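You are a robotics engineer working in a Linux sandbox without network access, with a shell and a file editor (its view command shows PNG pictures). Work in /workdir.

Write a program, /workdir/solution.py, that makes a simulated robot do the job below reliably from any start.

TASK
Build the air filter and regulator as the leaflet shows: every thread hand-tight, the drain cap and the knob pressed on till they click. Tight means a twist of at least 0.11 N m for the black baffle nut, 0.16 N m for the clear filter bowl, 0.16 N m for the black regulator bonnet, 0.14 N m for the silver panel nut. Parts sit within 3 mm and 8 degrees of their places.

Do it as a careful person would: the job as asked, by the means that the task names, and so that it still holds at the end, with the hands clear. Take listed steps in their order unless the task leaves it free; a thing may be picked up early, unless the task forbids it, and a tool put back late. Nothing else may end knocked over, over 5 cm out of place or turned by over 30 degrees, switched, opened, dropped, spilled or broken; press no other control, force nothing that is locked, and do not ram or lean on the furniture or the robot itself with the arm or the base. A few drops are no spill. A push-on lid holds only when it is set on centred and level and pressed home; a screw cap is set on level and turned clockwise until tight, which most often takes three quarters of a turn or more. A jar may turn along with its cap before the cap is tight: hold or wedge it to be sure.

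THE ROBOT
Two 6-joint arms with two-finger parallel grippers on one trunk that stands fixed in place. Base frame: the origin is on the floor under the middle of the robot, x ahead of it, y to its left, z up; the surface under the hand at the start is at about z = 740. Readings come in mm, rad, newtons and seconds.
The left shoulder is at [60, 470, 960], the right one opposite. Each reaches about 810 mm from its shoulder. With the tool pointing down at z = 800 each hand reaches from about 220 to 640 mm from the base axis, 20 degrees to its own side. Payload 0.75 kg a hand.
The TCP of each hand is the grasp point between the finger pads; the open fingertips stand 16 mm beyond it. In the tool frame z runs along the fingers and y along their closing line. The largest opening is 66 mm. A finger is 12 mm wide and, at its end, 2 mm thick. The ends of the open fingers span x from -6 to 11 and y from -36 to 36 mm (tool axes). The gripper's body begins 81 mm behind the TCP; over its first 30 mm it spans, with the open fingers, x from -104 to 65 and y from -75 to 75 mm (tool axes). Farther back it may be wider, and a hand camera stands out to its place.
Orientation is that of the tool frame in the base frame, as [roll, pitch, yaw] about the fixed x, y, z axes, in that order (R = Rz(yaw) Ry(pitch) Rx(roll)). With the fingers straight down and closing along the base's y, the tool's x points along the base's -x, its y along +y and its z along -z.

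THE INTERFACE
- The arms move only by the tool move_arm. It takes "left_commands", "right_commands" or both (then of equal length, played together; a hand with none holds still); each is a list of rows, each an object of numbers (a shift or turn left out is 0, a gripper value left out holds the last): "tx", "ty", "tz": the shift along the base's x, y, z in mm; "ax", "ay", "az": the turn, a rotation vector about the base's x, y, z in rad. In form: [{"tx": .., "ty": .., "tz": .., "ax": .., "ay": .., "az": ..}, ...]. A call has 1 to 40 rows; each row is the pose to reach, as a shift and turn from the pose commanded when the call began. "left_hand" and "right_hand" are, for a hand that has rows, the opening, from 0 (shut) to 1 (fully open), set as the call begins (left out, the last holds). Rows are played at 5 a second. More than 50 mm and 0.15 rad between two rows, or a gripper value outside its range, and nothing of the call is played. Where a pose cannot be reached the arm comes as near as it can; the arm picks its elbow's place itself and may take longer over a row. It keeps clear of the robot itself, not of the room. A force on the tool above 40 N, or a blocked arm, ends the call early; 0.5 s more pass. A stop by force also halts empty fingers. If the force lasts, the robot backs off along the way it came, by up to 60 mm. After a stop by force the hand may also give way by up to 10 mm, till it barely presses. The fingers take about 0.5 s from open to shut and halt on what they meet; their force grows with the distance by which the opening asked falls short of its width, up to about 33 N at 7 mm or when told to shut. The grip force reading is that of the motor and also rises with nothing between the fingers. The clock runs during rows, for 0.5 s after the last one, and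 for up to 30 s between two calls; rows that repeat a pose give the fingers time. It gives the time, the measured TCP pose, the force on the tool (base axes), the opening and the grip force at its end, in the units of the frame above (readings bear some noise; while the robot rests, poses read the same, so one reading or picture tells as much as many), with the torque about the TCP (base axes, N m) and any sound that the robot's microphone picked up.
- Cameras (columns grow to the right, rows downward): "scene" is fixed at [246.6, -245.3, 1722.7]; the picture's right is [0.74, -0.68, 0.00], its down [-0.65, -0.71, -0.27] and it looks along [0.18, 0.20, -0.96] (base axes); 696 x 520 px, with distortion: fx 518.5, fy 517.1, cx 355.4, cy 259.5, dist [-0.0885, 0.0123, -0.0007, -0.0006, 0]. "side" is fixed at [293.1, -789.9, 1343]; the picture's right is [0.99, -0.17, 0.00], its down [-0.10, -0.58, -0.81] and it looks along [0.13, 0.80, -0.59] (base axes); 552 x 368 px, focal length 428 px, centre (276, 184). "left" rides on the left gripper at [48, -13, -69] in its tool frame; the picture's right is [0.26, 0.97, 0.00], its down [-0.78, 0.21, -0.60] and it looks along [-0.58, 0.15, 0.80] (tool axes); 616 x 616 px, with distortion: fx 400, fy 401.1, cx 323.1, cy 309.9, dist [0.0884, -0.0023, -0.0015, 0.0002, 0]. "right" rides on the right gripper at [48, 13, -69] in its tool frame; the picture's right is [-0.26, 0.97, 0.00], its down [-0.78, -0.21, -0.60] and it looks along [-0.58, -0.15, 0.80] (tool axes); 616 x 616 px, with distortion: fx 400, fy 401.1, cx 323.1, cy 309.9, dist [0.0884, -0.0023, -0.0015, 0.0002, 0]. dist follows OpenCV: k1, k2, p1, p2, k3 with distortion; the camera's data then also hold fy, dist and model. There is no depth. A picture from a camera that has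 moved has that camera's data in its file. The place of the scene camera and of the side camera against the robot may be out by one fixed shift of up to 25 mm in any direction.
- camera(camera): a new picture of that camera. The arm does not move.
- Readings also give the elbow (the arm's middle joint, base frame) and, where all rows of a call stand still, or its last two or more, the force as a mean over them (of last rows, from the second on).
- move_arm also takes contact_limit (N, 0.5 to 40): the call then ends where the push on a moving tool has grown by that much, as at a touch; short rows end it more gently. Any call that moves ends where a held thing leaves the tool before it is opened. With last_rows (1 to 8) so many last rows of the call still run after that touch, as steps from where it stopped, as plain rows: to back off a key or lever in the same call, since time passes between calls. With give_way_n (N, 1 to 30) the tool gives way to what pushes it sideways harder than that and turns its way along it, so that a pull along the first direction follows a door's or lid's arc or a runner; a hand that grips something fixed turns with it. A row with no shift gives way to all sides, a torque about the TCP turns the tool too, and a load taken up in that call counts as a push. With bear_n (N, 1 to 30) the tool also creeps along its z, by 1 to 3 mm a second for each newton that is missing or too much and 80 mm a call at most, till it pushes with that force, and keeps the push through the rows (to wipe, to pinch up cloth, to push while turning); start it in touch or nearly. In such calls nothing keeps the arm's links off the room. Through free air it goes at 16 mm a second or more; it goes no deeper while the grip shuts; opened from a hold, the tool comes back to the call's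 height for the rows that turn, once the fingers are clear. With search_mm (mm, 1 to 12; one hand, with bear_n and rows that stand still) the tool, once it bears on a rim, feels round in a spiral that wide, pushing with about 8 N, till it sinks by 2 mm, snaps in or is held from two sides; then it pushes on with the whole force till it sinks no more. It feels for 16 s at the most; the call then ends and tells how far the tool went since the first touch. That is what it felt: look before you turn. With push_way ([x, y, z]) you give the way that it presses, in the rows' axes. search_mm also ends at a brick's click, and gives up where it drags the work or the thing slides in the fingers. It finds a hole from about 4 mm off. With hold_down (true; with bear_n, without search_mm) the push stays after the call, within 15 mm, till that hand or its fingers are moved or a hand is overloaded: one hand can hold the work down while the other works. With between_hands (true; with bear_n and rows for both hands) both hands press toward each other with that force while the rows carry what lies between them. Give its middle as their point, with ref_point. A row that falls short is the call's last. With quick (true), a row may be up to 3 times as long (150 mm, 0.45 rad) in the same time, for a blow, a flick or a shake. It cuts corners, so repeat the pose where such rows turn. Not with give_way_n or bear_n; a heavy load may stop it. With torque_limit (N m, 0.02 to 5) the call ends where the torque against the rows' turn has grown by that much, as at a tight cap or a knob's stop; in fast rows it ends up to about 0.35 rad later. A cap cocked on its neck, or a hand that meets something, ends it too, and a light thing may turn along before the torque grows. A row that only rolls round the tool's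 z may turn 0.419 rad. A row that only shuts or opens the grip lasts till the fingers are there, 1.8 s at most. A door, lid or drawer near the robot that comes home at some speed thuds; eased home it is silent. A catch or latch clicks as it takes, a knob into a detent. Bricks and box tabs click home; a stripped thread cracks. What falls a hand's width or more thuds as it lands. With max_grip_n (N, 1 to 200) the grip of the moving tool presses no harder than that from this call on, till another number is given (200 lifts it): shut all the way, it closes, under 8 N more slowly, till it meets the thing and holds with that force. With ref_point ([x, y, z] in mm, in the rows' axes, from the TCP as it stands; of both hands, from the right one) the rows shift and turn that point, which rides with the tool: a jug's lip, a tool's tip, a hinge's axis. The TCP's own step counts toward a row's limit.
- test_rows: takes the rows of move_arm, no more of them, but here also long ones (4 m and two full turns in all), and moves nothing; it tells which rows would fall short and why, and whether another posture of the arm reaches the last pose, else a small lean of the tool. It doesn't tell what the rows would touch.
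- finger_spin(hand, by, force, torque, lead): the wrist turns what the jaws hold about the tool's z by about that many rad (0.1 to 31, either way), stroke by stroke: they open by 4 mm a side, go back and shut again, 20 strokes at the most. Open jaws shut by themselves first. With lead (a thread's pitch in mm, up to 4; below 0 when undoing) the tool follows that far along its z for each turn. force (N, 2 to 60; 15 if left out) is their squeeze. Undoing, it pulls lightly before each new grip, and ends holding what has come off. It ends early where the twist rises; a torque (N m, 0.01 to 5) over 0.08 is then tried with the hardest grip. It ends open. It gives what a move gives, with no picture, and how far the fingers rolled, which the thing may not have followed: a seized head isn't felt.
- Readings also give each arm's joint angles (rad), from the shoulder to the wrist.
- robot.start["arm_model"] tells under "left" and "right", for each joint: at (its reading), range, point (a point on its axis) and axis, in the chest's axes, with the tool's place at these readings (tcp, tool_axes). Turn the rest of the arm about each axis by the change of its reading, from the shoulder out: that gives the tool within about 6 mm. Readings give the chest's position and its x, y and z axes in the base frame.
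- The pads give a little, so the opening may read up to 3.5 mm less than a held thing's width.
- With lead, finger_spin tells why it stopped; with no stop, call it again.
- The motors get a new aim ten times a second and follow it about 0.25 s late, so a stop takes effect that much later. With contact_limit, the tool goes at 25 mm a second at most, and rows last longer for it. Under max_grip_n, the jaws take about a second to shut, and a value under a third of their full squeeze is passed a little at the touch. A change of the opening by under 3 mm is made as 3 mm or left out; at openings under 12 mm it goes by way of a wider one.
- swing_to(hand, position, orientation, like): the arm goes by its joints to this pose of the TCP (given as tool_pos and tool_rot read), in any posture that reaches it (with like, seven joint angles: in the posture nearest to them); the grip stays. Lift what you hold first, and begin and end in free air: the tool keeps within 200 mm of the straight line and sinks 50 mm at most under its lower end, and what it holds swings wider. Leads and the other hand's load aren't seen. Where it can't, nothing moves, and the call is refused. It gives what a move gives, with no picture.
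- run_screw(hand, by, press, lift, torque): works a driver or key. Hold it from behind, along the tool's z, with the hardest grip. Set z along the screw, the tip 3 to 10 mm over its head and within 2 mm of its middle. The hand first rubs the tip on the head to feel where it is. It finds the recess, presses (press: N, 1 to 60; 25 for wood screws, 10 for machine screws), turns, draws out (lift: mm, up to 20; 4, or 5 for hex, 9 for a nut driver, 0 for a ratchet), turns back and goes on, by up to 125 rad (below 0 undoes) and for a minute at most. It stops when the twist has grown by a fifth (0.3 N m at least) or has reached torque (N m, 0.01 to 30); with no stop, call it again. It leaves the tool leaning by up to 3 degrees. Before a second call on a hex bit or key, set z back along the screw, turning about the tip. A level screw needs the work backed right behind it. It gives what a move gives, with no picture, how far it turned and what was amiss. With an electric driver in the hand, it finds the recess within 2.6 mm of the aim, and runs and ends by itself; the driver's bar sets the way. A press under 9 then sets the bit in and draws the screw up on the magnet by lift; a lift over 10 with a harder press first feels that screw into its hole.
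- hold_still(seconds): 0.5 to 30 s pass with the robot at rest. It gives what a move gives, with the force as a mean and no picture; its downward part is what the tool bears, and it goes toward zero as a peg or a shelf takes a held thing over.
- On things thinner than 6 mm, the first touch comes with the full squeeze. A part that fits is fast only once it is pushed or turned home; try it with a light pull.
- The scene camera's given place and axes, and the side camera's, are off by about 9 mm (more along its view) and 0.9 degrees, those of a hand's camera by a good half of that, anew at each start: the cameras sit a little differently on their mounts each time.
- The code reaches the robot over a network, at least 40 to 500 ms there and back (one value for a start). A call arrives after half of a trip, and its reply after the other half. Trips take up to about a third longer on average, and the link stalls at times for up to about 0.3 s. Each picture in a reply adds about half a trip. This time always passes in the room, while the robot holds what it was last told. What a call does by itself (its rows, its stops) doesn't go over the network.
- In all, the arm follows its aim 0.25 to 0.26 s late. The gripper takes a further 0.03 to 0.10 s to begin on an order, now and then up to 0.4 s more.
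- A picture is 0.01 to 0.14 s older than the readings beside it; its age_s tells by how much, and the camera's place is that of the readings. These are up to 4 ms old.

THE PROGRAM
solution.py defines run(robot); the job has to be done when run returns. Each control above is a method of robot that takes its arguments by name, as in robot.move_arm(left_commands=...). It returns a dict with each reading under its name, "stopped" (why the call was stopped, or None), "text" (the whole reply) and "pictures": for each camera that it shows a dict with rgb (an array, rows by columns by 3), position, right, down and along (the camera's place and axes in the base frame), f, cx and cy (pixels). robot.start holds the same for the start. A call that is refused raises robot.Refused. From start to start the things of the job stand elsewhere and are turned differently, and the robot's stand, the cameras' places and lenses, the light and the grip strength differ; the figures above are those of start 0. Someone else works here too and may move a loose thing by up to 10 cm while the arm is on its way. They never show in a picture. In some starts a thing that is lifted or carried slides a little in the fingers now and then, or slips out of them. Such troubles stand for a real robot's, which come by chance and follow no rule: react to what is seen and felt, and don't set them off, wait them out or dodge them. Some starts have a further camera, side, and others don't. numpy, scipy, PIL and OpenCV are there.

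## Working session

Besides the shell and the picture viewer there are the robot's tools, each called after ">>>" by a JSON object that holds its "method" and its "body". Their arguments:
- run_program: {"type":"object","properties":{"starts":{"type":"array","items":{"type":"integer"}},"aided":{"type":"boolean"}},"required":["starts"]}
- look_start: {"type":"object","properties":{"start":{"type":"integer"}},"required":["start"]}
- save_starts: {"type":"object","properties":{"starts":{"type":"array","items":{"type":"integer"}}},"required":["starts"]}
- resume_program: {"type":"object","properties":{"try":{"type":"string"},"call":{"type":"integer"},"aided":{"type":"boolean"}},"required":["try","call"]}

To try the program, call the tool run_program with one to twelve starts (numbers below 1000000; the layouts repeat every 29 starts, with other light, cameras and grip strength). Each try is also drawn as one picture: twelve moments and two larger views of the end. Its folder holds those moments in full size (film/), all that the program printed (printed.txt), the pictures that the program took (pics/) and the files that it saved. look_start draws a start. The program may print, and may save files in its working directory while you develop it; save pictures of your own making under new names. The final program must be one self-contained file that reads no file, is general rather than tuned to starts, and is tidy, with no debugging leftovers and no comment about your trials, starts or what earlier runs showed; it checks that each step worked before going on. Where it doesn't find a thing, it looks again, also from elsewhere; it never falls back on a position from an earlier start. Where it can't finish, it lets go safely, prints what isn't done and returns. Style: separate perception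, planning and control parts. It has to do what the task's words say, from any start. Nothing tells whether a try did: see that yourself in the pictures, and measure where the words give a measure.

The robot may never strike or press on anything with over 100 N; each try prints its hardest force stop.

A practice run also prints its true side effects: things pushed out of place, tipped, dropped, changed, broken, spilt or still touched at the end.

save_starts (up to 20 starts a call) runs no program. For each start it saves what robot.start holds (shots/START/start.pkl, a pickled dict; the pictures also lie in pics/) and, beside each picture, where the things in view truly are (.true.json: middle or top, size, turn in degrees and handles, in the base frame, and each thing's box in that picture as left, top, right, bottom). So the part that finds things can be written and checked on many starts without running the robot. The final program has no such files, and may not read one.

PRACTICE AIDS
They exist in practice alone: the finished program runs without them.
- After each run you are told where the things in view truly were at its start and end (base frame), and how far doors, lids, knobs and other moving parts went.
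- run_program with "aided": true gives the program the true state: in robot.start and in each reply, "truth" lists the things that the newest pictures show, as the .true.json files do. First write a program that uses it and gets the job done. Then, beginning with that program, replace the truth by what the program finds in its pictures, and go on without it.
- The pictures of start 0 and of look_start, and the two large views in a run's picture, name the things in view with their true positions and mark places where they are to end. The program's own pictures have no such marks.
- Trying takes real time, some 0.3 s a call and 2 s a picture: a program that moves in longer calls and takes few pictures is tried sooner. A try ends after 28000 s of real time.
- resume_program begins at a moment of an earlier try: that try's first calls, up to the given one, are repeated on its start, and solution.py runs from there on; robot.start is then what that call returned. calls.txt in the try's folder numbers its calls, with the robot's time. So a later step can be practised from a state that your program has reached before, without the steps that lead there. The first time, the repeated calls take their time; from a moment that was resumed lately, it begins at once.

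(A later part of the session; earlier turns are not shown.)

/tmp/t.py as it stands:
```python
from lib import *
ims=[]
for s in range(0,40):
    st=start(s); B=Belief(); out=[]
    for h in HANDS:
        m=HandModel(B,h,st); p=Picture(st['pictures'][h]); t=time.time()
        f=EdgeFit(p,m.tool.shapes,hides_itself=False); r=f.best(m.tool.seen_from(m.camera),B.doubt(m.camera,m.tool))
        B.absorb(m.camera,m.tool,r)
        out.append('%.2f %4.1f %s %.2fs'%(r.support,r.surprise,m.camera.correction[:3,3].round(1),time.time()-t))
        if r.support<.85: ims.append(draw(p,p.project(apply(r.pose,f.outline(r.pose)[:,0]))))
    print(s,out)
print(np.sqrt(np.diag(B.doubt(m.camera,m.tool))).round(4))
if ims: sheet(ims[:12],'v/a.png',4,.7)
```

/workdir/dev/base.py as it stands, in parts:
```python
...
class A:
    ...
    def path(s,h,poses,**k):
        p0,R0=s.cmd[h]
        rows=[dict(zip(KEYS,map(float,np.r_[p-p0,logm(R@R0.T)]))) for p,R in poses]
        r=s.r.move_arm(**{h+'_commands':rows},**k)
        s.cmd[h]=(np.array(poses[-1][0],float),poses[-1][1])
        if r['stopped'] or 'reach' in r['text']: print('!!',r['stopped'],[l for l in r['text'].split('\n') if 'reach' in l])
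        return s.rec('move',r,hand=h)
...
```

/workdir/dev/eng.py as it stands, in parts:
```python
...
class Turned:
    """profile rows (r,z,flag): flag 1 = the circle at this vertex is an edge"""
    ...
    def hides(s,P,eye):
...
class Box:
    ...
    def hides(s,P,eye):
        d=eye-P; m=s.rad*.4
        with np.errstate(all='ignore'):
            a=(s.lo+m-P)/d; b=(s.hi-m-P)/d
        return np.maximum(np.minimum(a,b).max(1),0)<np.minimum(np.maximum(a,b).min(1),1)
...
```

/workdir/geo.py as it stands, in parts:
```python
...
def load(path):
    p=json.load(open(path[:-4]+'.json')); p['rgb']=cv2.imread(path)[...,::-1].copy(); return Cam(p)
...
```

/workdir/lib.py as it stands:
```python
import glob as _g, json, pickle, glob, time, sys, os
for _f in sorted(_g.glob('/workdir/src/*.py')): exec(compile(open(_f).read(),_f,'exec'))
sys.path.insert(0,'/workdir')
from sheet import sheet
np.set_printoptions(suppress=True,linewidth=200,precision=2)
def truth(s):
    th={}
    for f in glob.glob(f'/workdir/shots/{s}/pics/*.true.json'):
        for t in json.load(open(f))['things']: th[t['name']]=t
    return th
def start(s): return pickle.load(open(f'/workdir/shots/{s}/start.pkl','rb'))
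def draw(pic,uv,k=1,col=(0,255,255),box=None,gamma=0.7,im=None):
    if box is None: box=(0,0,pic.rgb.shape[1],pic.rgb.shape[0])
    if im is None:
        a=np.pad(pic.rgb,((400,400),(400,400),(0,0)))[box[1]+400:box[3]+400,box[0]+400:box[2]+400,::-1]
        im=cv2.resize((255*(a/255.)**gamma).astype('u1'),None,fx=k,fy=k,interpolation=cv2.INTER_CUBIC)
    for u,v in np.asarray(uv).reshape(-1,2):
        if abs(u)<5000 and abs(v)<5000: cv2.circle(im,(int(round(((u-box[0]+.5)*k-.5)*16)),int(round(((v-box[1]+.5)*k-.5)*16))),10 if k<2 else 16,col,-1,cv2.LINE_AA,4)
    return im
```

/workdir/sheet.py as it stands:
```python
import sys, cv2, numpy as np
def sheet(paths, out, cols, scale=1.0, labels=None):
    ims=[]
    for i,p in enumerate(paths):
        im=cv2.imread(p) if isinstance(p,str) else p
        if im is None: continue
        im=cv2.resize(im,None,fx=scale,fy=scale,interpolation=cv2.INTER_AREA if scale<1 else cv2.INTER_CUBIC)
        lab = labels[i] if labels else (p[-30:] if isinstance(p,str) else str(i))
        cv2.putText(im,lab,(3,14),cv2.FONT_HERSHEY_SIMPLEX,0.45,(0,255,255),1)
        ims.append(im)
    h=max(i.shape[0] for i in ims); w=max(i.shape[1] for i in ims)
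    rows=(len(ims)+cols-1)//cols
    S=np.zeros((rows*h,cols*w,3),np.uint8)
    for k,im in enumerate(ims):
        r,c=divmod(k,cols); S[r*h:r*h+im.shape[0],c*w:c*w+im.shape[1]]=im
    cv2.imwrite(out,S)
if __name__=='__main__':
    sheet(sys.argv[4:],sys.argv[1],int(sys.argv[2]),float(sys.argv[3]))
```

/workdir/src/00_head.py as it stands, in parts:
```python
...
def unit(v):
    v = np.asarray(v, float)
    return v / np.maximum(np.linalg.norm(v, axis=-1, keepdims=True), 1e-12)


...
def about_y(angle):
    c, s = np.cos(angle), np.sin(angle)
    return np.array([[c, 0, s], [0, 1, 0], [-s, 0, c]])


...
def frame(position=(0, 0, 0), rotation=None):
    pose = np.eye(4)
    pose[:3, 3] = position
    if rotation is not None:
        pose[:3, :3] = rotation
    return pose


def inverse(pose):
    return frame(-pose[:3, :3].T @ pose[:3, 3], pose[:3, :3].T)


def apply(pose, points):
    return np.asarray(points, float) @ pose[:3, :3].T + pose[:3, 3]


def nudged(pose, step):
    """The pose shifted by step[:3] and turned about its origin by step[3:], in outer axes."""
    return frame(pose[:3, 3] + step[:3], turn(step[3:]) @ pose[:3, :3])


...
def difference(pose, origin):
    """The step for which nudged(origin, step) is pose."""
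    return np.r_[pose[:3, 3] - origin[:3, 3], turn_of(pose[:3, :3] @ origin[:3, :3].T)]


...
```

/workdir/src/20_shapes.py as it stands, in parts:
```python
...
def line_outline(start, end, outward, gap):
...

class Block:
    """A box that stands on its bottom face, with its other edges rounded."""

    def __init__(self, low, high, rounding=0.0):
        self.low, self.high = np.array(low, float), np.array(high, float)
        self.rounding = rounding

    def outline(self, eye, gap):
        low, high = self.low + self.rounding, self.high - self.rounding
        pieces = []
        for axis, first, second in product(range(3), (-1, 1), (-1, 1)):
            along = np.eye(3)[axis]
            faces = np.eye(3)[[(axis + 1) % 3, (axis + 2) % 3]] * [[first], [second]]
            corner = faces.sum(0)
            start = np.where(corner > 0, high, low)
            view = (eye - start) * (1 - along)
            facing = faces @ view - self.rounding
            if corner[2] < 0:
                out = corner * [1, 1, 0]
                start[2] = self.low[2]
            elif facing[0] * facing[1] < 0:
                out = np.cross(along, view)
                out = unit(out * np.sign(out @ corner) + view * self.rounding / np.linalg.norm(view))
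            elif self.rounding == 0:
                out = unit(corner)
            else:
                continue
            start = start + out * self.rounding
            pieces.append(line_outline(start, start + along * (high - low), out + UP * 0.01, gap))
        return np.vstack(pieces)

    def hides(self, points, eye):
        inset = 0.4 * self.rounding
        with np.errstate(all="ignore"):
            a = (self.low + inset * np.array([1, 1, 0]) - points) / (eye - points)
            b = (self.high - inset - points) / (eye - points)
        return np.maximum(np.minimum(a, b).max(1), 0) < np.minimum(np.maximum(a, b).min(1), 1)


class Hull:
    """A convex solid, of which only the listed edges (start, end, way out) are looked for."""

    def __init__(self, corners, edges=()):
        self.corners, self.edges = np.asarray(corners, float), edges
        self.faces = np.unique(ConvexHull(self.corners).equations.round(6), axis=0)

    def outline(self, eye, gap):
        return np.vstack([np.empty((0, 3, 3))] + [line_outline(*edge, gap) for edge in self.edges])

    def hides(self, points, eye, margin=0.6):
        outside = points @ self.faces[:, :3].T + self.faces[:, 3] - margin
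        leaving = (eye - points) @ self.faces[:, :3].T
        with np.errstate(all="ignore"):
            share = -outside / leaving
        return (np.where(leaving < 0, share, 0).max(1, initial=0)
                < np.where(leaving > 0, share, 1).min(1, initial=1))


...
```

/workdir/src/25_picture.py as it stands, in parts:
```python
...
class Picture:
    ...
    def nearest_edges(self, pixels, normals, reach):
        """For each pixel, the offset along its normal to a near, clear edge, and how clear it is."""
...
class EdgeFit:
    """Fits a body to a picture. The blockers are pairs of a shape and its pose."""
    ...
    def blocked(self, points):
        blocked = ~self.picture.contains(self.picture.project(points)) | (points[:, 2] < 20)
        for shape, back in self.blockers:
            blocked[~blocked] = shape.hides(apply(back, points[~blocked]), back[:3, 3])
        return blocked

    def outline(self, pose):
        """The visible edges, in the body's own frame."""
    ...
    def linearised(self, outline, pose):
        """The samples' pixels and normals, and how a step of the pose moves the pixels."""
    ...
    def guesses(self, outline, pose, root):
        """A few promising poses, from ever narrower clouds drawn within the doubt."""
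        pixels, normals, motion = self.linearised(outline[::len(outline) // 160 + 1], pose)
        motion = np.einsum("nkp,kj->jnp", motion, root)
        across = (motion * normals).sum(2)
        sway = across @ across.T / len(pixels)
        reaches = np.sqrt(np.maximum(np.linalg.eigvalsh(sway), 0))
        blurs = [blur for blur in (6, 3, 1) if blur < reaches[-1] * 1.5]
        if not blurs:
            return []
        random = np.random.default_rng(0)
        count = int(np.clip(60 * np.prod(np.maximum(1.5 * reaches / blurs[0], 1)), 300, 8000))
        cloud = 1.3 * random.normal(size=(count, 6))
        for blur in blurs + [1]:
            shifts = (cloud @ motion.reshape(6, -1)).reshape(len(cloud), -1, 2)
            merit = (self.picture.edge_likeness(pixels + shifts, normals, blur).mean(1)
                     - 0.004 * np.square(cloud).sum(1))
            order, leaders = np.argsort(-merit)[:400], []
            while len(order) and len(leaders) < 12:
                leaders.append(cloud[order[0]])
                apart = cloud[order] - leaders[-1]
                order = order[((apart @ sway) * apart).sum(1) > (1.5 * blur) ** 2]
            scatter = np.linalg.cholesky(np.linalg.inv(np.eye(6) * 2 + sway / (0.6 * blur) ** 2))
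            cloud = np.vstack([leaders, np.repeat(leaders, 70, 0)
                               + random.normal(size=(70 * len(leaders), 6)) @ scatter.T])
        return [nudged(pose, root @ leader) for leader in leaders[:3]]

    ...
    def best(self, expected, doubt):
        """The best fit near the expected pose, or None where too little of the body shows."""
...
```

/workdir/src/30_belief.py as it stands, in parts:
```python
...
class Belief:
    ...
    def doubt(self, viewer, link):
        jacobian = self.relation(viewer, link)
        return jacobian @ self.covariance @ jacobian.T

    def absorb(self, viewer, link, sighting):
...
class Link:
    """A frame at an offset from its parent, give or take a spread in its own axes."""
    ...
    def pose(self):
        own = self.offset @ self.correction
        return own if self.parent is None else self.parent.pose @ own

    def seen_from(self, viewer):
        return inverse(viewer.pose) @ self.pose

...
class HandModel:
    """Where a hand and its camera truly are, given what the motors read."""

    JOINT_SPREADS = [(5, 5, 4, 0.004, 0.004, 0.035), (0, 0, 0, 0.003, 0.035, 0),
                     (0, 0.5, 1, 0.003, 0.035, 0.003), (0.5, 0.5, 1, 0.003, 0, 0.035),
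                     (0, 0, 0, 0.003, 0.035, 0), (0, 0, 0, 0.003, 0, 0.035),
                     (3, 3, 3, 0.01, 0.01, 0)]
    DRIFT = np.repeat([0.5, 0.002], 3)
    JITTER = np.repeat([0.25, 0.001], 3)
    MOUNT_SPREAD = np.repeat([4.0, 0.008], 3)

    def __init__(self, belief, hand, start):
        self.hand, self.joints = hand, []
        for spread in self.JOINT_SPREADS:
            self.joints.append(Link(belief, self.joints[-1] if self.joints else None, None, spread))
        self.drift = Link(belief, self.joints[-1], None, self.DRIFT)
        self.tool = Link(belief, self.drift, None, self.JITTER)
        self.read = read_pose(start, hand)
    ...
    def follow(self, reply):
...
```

View /workdir/v/a.png

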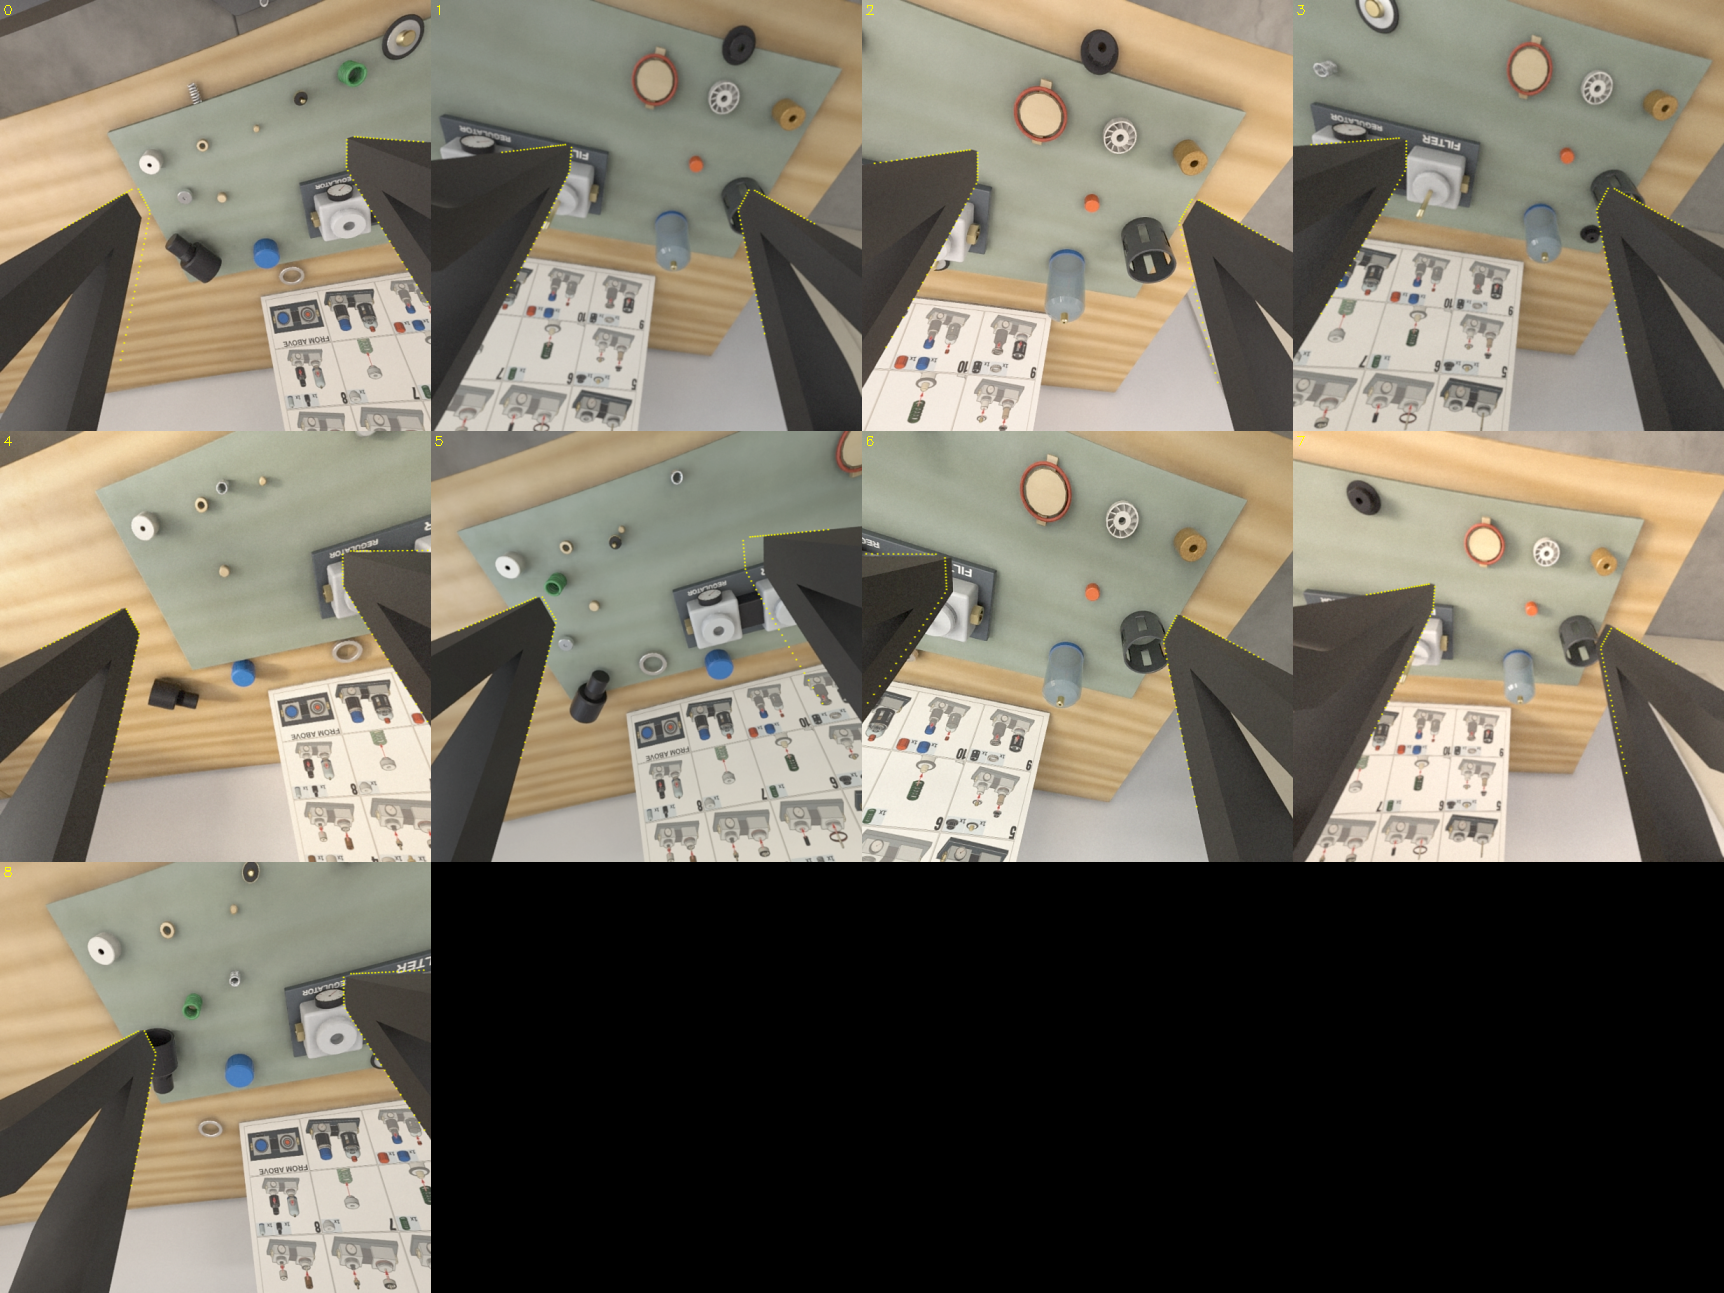

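```bash
cd /workdir && python3 - <<'E'
s=open('src/25_picture.py').read()
s=s.replace("np.clip(60 * np.prod(np.maximum(1.5 * reaches / blurs[0], 1)), 300, 8000)","np.clip(150 * np.prod(np.maximum(1.5 * reaches / blurs[0], 1)), 500, 12000)")
s=s.replace("for blur in blurs + [1]:","for blur in np.repeat(blurs, 2):").replace("len(leaders) < 12","len(leaders) < 16").replace("[:400], []","[:1000], []")
open('src/25_picture.py','w').write(s)
s=open('src/30_belief.py').read()
s=s.replace("MOUNT_SPREAD = np.repeat([4.0, 0.008], 3)","MOUNT_SPREAD = (3.5, 3.5, 6, 0.008, 0.008, 0.008)")
open('src/30_belief.py','w').write(s)
E
python3 - < /tmp/t.py | awk '{print $1,$2}' | tr '\n' ' '; python3 - < /tmp/t.py | grep -E "'0\.[0-7]|'0.8[0-7]"
cat > dev/tune.py <<'E'
from lib import *
def tune(build,G,free,views,rounds=(3,3,2,2,2,2),gsig=2.,verbose=True):
    """views: dicts pic,pose,prior(pose),doubt,blockers. Poses are refined in place."""
    G0=dict(G); ns=lambda G:type('g',(),G)
    for reach in rounds:
        S=build(ns(G)); Sd=[build(ns({**G,k:G[k]+1e-5})) for k in free]
        H=np.eye(len(free))/gsig**2; b=np.array([(G0[k]-G[k])/gsig**2 for k in free]); back=[]; sup=[]; sw=[]
        for v in views:
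            f=EdgeFit(v['pic'],S,v['blockers']); pose=v['pose']; eye=inverse(pose)[:3,3]; gap=4*np.linalg.norm(eye)/v['pic'].focal[0]
            full=lambda S:np.vstack([s.outline(eye,gap) for s in S]); O=full(S)
            ok=~f.blocked(apply(pose,O[:,0]))
            for s in S: ok&=~s.hides(O[:,0]+.25*O[:,2],eye)
            px,n,mo=f.linearised(O[ok],pose); off,cl=v['pic'].nearest_edges(px,n,reach)
            Jx=np.einsum('nkp,np->nk',mo,n); Jg=[]
            for s in Sd:
                O2=full(s); Jg.append((((O2[ok,0]-O[ok,0])@pose[:3,:3].T)*Jx[:,:3]).sum(1)/1e-5 if len(O2)==len(O) else np.zeros(len(px)))
            Jg=np.array(Jg).reshape(len(free),len(px)).T; w=cl/(1+(4*off/reach)**2)/.5
            Pi=np.linalg.inv(v['doubt']+1e-10*np.eye(6)); Hx=np.linalg.inv(Jx.T@(Jx*w[:,None])+Pi); bx=Jx.T@(w*off)-Pi@difference(pose,v['prior']); C=Jx.T@(Jg*w[:,None])
            H+=Jg.T@(Jg*w[:,None])-C.T@Hx@C; b=b+Jg.T@(w*off)-C.T@Hx@bx; back.append((Hx,bx,C))
            sup.append(np.mean(np.minimum(2.5*cl,1)*np.exp(-(off/1.2)**2))); v.update(px=px,off=off,cl=cl,O=O[ok],n=n)
        dg=np.linalg.solve(H,b) if free else np.zeros(0)
        for k,d in zip(free,dg): G[k]+=d
        for v,(Hx,bx,C) in zip(views,back): v['pose']=nudged(v['pose'],Hx@(bx-C@dg))
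    if verbose: print({k:round(float(G[k]),2) for k in free}); print('support',np.array(sup))
    return np.array(sup)
def show(v,k=1,box=None,gamma=.7):
    good=(abs(v['off'])<.9)&(v['cl']>.2)
    im=draw(v['pic'],v['px'][good],k,(0,255,0),box,gamma); return draw(v['pic'],v['px'][~good],k,(0,0,255),box,gamma,im)
E
cat > dev/fix4.py <<'E'
import sys; sys.path[:0]=['/workdir','/workdir/dev']
from tune import *
G=dict(px=49.7,py=94.9,pz=13,pr=.6,hx=32.05,hy=32.1,bz=50,b0=13,rad=4,fr=21.55,fz=62,gr=21.45,gz=62.3,bore=7,sr=2.85,sz=123.8,gaz=33.1,gar=15.8,gax=41.4,cx=19.4,cz=42.8,mx0=-183.3,mx1=105.4,my0=-294.7,my1=331.1,sp=48,mz=0)
def build(g):
    return [Block((-g.px,-g.py,0),(g.px,g.py,g.pz),g.pr),Block((-g.hx,g.sp-g.hy,g.b0),(g.hx,g.sp+g.hy,g.bz),g.rad),Block((-g.hx,-g.sp-g.hy,g.b0),(g.hx,-g.sp+g.hy,g.bz),g.rad),
      Block((-g.cx,-20,g.pz),(g.cx,20,g.cz)),
      Turned([(g.fr,g.bz,0),(g.fr,g.fz,1),(g.sr,g.fz,0),(g.sr,g.sz,0),(0,g.sz,0)],frame((0,g.sp,0))),
      Turned([(g.gr,g.bz,0),(g.gr,g.gz,1),(g.bore,g.gz,1),(g.bore,g.gz-12,0),(0,g.gz-12,0)],frame((0,-g.sp,0))),
      Turned([(g.gar,g.hx,1),(g.gar,g.gax,1),(0,g.gax,0)],frame((0,-g.sp,g.gaz),about_y(-np.pi/2))),
      Block((g.mx0,g.my0,-12),(g.mx1,g.my1,g.mz))]
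def session(G,runs=('006',),verbose=False):
    st=start(0); B=Belief(); M={h:HandModel(B,h,st) for h in HANDS}
    F=Link(B,None,frame((490,-65,752)),(8,8,0,0,0,.01),build(type('g',(),G))); views=[]
    for run in runs:
      for d in pickle.load(open(f'runs/{run}_start0/log.pkl','rb')):
        if d['kind']!='cam' or list(d['pics'])[0] not in HANDS: continue
        h=list(d['pics'])[0]; m=M[h]; m.follow(d['at']); p=Picture(d['pics'][h])
        if d.get('tag')=='finger':
            if m.opening>10:
                r=EdgeFit(p,m.tool.shapes,hides_itself=False).best(m.tool.seen_from(m.camera),B.doubt(m.camera,m.tool))
                if r.support>.85: B.absorb(m.camera,m.tool,r)
            continue
        bl=[(s,m.tool.seen_from(m.camera)) for s in m.tool.shapes]; t=time.time()
        e=F.seen_from(m.camera); D=B.doubt(m.camera,F); r=EdgeFit(p,F.shapes,bl).best(e,D)
        if r is None or r.samples<120: continue
        before=m.tool.pose
        if r.support>.45: B.absorb(m.camera,F,r); views.append(dict(pic=p,pose=F.seen_from(m.camera),prior=F.seen_from(m.camera),doubt=D*25,blockers=bl))
        x=difference(m.tool.pose,before)
        if verbose: print(h[0],d.get('tag',''),r.samples,'%.2f %5.1f'%(r.support,r.surprise),x[:3],x[3:]*1e3,'%.2fs'%(time.time()-t))
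        p.edge_maps={}
    return views,M,F
if __name__=='__main__':
    views,M,F=session(G,verbose=True)
    tune(build,G,[k for k in G if k not in('sp',)],views,(4,4,3,3,3,2,2,2,2))
    pickle.dump(G,open('dev/fixG.pkl','wb'))
    sheet([show(views[i],1,(0,0,616,420)) for i in (0,2,8,15,20,27)],'v/a.png',3,1)
E
python3 dev/fix4.py
```

```text
0 ['0.96 1 ['0.91 2 ['0.91 3 ['0.94 4 ['0.98 5 ['0.91 6 ['0.95 7 ['0.85 8 ['0.99 9 ['0.94 10 ['0.96 11 ['0.86 12 ['0.96 13 ['0.81 14 ['0.95 15 ['0.94 16 ['0.99 17 ['0.94 18 ['0.93 19 ['0.92 20 ['0.94 21 ['0.95 22 ['0.97 23 ['0.95 24 ['0.94 25 ['0.95 26 ['0.72 27 ['0.97 28 ['0.95 29 ['0.96 30 ['0.94 31 ['0.93 32 ['0.96 33 ['0.95 34 ['0.91 35 ['0.94 36 ['0.95 37 ['0.99 38 ['0.95 39 ['0.99 [0.07 0.08 7 ['0.85  3.9 [-2.5  0.6 -6.9] 0.09s', '0.95  1.3 [ 1.4 -0.2 -4.7] 0.09s']
11 ['0.86  0.4 [ 0.5  0.2 -0.9] 0.09s', '0.93  1.4 [ 3.3 -0.1 -0.2] 0.09s']
13 ['0.81  3.1 [ 2.6 -0.3  3.6] 0.10s', '0.77  5.1 [-0.6 -6.   3.5] 0.09s']
18 ['0.93  1.8 [-0.4 -2.6  0.4] 0.09s', '0.57  9.3 [ 2.   5.9 11.7] 0.09s']
26 ['0.72  7.3 [4.1 1.6 8.4] 0.09s', '0.94  3.1 [-0.6 -2.5  4.8] 0.08s']
r  391 0.71   1.8 [0.1  4.05 2.29] [ 42.84   1.66 -28.76] 0.21s
r  396 0.74   2.3 [-0.94 -0.37  0.33] [-4.   -2.99 -4.8 ] 0.14s
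r  327 0.68   0.6 [1.66 1.19 0.25] [-0.97  0.29  1.51] 0.16s
r  371 0.71   0.4 [-0.06  0.54  0.36] [ 0.24 -1.14 -0.52] 0.13s
r  308 0.74   1.1 [-0.5  -0.02 -0.62] [-0.9   1.55  1.49] 0.14s
r  358 0.70   0.3 [-0.55  0.39  0.27] [ 0.34  0.07 -1.01] 0.14s
r  422 0.70   0.8 [0.04 0.67 0.01] [ 3.37 -0.67 -0.8 ] 0.15s
r  387 0.79   0.1 [ 0.02 -0.01  0.02] [ 0.25 -0.25 -0.62] 0.13s
r  405 0.69   1.1 [ 0.04 -0.84 -0.06] [-2.77 -1.69 -0.33] 0.15s
r  364 0.70   0.4 [ 0.27 -0.13 -0.09] [-0.74 -0.59 -0.87] 0.14s
r  291 0.71   0.9 [-0.28  0.02 -0.36] [ 0.24  1.04 -1.64] 0.13s
r  345 0.69   0.1 [-0.16  0.06  0.2 ] [0.21 0.25 0.25] 0.13s
r  490 0.72   0.6 [ 0.16 -0.2   0.02] [ 0.51 -2.03 -0.51] 0.14s
r  428 0.71   0.7 [-0.17  0.1   0.1 ] [1.25 0.58 0.5 ] 0.14s
r  483 0.65   1.2 [ 0.   -0.31 -0.47] [ 0.06 -2.03  0.12] 0.16s
r  387 0.67   0.3 [ 0.12 -0.1  -0.08] [ 0.1   0.65 -0.45] 0.15s
r  338 0.69   1.0 [ 0.2  -0.4  -0.37] [-0.41 -1.34 -0.83] 0.14s
r  349 0.65   0.4 [ 0.27  0.03 -0.24] [-0.56  0.49 -0.32] 0.14s
l  386 0.76   1.6 [ 2.22 -2.94  1.06] [ 13.12 -40.21  -4.62] 0.23s
l  375 0.75   0.3 [-0.38  0.48 -0.14] [ 0.99 -0.08  0.35] 0.15s
l  297 0.78   0.3 [-0.47 -0.68 -0.09] [-0.89  1.66 -2.88] 0.19s
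l  329 0.73   0.6 [ 0.61 -0.19 -0.31] [-0.19  0.6  -1.33] 0.14s
l  396 0.74   0.5 [0.13 0.38 0.13] [ 1.52  1.49 -0.74] 0.17s
l  340 0.73   0.1 [-0.07 -0.11  0.12] [0.08 0.06 0.36] 0.15s
l  355 0.73   0.5 [0.35 0.08 0.05] [ 1.45 -1.13  0.89] 0.15s
l  336 0.72   0.3 [ 0.16 -0.27 -0.14] [ 0.72  0.08 -0.28] 0.14s
l  411 0.70   0.4 [-0.09 -0.14  0.04] [ 0.5   1.67 -1.13] 0.17s
l  383 0.71   0.2 [-0.14 -0.03  0.12] [-0.25  0.49  0.13] 0.15s
l  354 0.73   0.2 [ 0.05 -0.2   0.25] [-0.03  0.49 -0.86] 0.15s
l  334 0.70   0.2 [-0.07 -0.01  0.2 ] [-0.48  0.19 -0.68] 0.14s
{'px': 50.05, 'py': 95.14, 'pz': 10.86, 'pr': 1.81, 'hx': 32.08, 'hy': 32.18, 'bz': 46.94, 'b0': 13.97, 'rad': 4.16, 'fr': 21.57, 'fz': 59.31, 'gr': 21.57, 'gz': 59.6, 'bore': 7.03, 'sr': 2.84, 'sz': 123.8, 'gaz': 30.13, 'gar': 15.79, 'gax': 41.26, 'cx': 19.31, 'cz': 40.0, 'mx0': -183.92, 'mx1': 105.02, 'my0': -294.09, 'my1': 330.61, 'mz': -4.5}
support [0.8  0.8  0.75 0.8  0.78 0.78 0.79 0.83 0.78 0.81 0.79 0.81 0.76 0.76 0.79 0.78 0.77 0.78 0.83 0.81 0.83 0.82 0.83 0.85 0.79 0.82 0.82 0.8  0.81 0.83]
```

View /workdir/v/a.png

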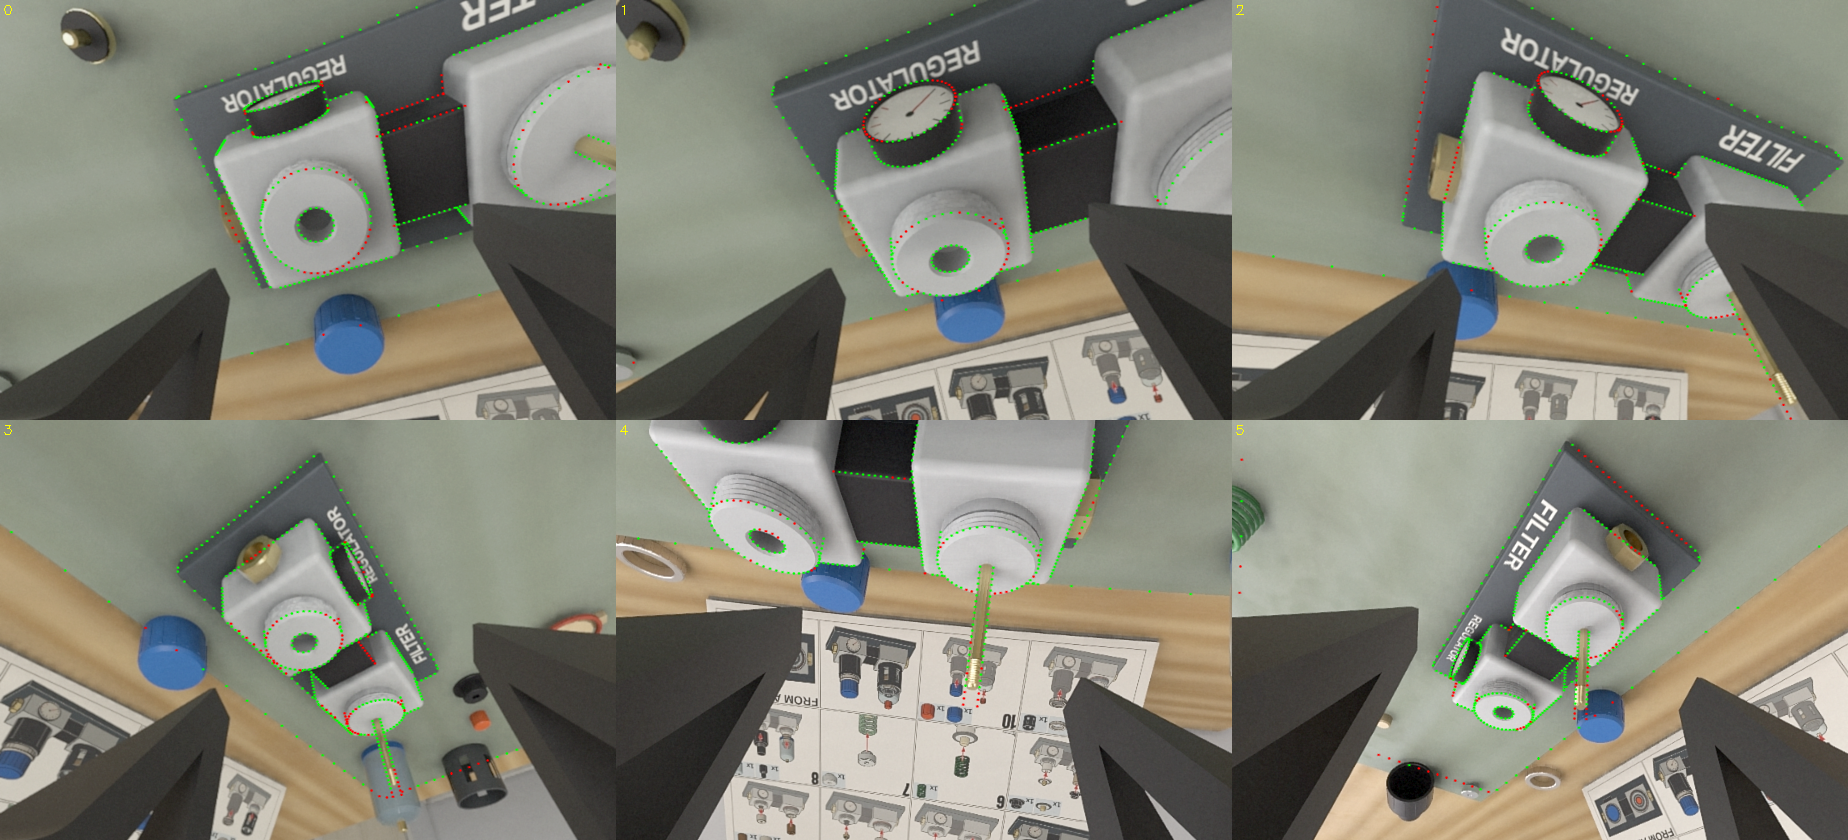

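```bash
cd /workdir && python3 - <<'E'
s=open('src/20_shapes.py').read()
a=s.index('class Block:'); b=s.index('class Hull:')
s=s[:a]+'''class Block:
    """A box with rounded edges, which show only where they are its outline."""

    def __init__(self, low, high, rounding):
        self.low, self.high = np.array(low, float), np.array(high, float)
        self.rounding = rounding

    def outline(self, eye, gap):
        low, high = self.low + self.rounding, self.high - self.rounding
        pieces = [np.empty((0, 3, 3))]
        for axis, first, second in product(range(3), (-1, 1), (-1, 1)):
            along = np.eye(3)[axis]
            faces = np.eye(3)[[(axis + 1) % 3, (axis + 2) % 3]] * [[first], [second]]
            corner = faces.sum(0)
            start = np.where(corner > 0, high, low)
            view = (eye - start) * (1 - along)
            if np.prod(faces @ view - self.rounding) < 0:
                out = np.cross(along, view)
                out = unit(out * np.sign(out @ corner) + unit(view) * self.rounding)
                start = start + out * self.rounding
                pieces.append(line_outline(start, start + along * (high - low), out, gap))
        return np.vstack(pieces)

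    def hides(self, points, eye):
        with np.errstate(all="ignore"):
            a = (self.low + 0.4 * self.rounding - points) / (eye - points)
            b = (self.high - 0.4 * self.rounding - points) / (eye - points)
        return np.maximum(np.minimum(a, b).max(1), 0) < np.minimum(np.maximum(a, b).min(1), 1)


'''+s[b:]
open('src/20_shapes.py','w').write(s)
s=open('dev/fix4.py').read()
a=s.index('G=dict'); b=s.index('def session')
s=s[:a]+'''G=dict(px=50,py=95,p0=0,pz=15,pr=1.8,hx=32.05,hy=32.1,bz=51,b0=15,rad=4,fr=21.55,fz=63.5,gr=21.5,gz=63.7,bore=7,sr=2.85,sz=121,gaz=34.3,gar=15.8,gax=41.3,dial=14.5,cx=19.4,c0=20,cz=44.2,crad=.5,mx0=-184,mx1=105,my0=-294,my1=331,sp=48,mrad=1,m0=-12,po=11.5,py1=90,poz=33)
def build(g):
    return [Block((-g.px,-g.py,g.p0),(g.px,g.py,g.pz),g.pr),Block((-g.hx,g.sp-g.hy,g.b0),(g.hx,g.sp+g.hy,g.bz),g.rad),Block((-g.hx,-g.sp-g.hy,g.b0),(g.hx,-g.sp+g.hy,g.bz),g.rad),
      Block((-g.cx,-20,g.c0),(g.cx,20,g.cz),g.crad),
      Turned([(g.fr,g.bz,0),(g.fr,g.fz,1),(g.sr,g.fz,0),(g.sr,g.sz,1),(0,g.sz,0)],frame((0,g.sp,0))),
      Turned([(g.gr,g.bz,0),(g.gr,g.gz,1),(g.bore,g.gz,1),(g.bore,g.gz-12,0),(0,g.gz-12,0)],frame((0,-g.sp,0))),
      Turned([(g.gar,g.hx,1),(g.gar,g.gax,0),(g.dial,g.gax,1),(0,g.gax,0)],frame((0,-g.sp,g.gaz),about_y(-np.pi/2))),
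      Hull([(g.po*np.cos(a),y,g.poz+g.po*np.sin(a)) for a in np.arange(6)*np.pi/3 for y in (-g.py1,g.py1)]),
      Block((g.mx0,g.my0,g.m0),(g.mx1,g.my1,0),g.mrad)]
'''+s[b:]
s=s.replace("not in('sp',)","not in('sp','po','py1','poz')").replace("verbose=True)\n    tune","verbose=False)\n    tune")
open('dev/fix4.py','w').write(s)
E
python3 dev/fix4.py
```

```text
{'px': 49.9, 'py': 94.95, 'p0': 2.97, 'pz': 14.86, 'pr': 1.16, 'hx': 32.1, 'hy': 32.17, 'bz': 51.15, 'b0': 15.15, 'rad': 4.22, 'fr': 21.56, 'fz': 63.43, 'gr': 21.56, 'gz': 63.71, 'bore': 7.02, 'sr': 2.84, 'sz': 120.05, 'gaz': 34.44, 'gar': 15.77, 'gax': 40.96, 'dial': 14.89, 'cx': 19.88, 'c0': 18.67, 'cz': 45.21, 'crad': 2.74, 'mx0': -184.16, 'mx1': 105.51, 'my0': -293.28, 'my1': 330.97, 'mrad': 1.16, 'm0': -12.0}
support [0.85 0.82 0.82 0.83 0.84 0.82 0.85 0.84 0.8  0.83 0.81 0.83 0.81 0.79 0.81 0.81 0.8  0.79 0.86 0.84 0.85 0.85 0.86 0.86 0.8  0.83 0.84 0.81 0.82 0.83]
```

View /workdir/v/a.png

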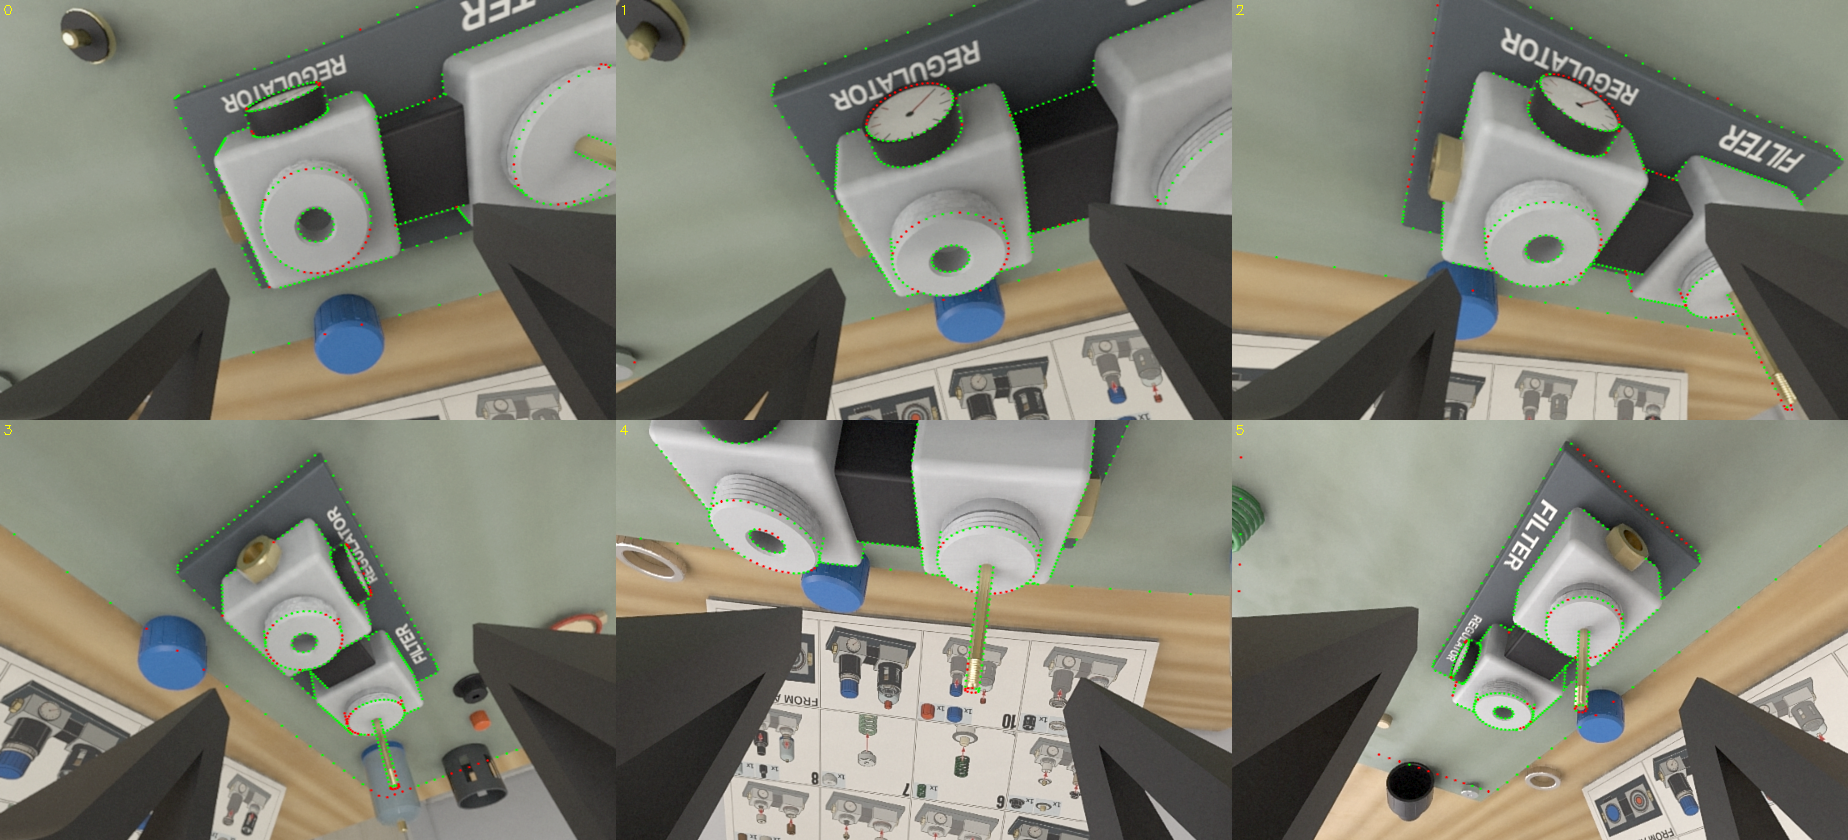

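```bash
cd /workdir && cat > /tmp/t.py <<'E'
import sys; sys.path[:0]=['/workdir','/workdir/dev']
from fix4 import *
G=pickle.load(open('dev/fixG.pkl','rb'))
views,M,F=session(G,('006',))
v=views
sheet([show(v[2],3,(150,0,400,260)),show(v[27],3,(250,0,500,260)),show(v[15],3,(150,20,400,280)),show(v[20],3,(250,100,500,360)),show(v[1],3,(130,30,380,290)),show(v[8],3,(370,20,616,280))],'v/a.png',3,.85)
E
python3 - < /tmp/t.py
```

```text
Traceback (most recent call last):
  File "<stdin>", line 6, in <module>
  File "/workdir/dev/tune.py", line 27, in show
    good=(abs(v['off'])<.9)&(v['cl']>.2)
              ~^^^^^^^
KeyError: 'off'
```

View /workdir/v/a.png

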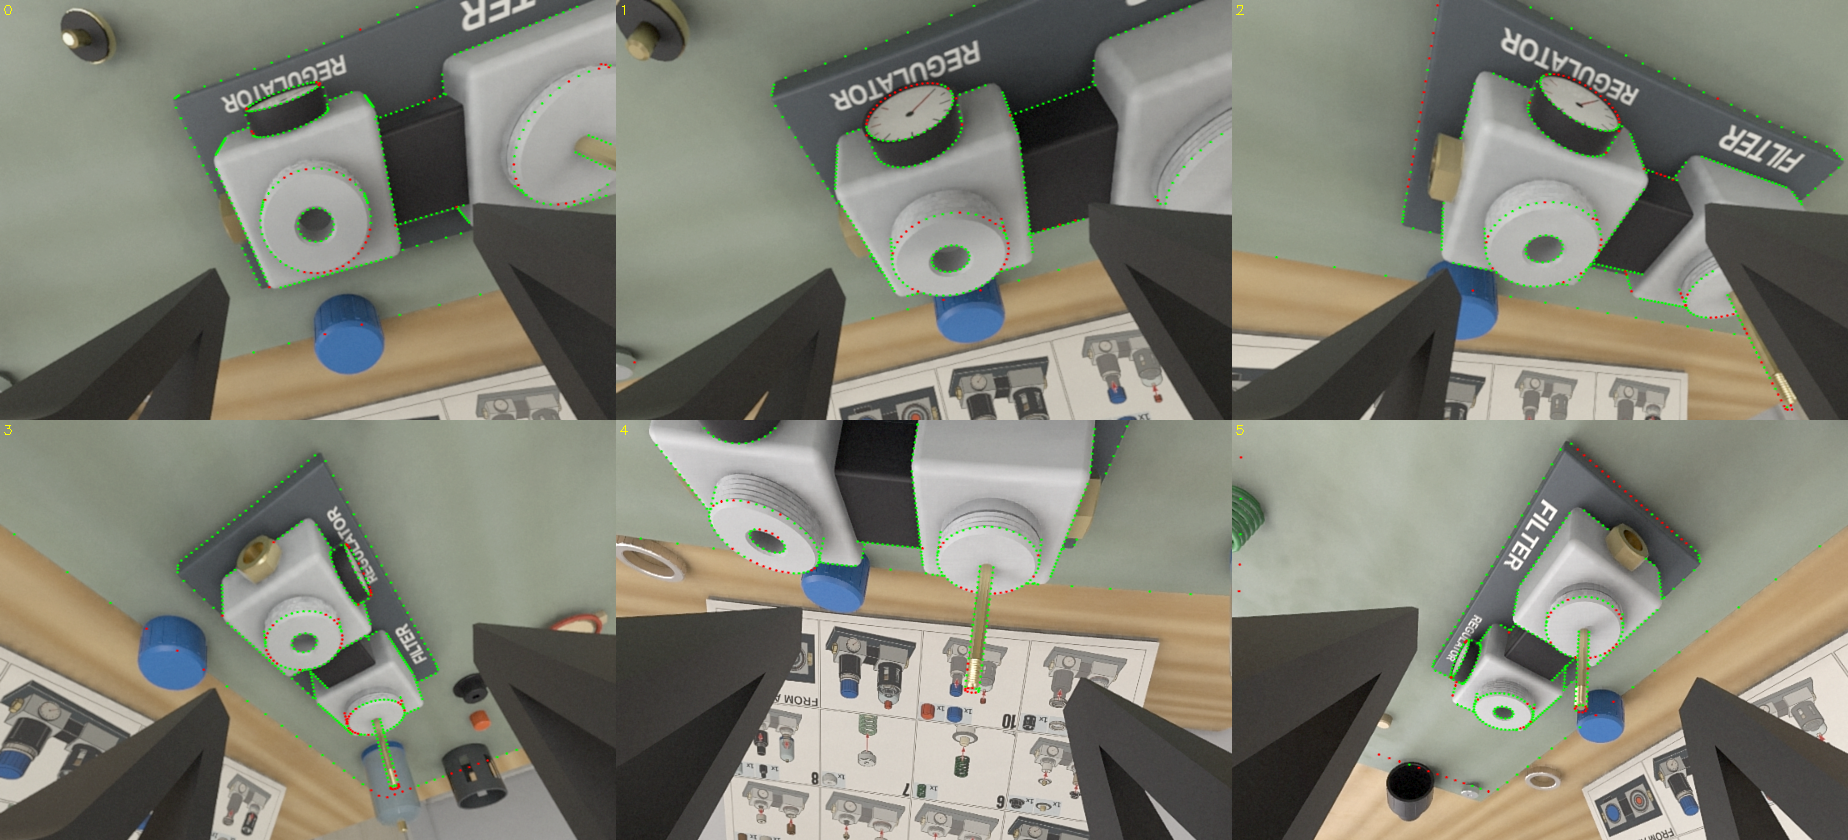

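```bash
cd /workdir && sed -i 's/^v=views/v=views; tune(build,G,[],views,(2,),verbose=False)/' /tmp/t.py && python3 - < /tmp/t.py
```

```text
(no output)
```

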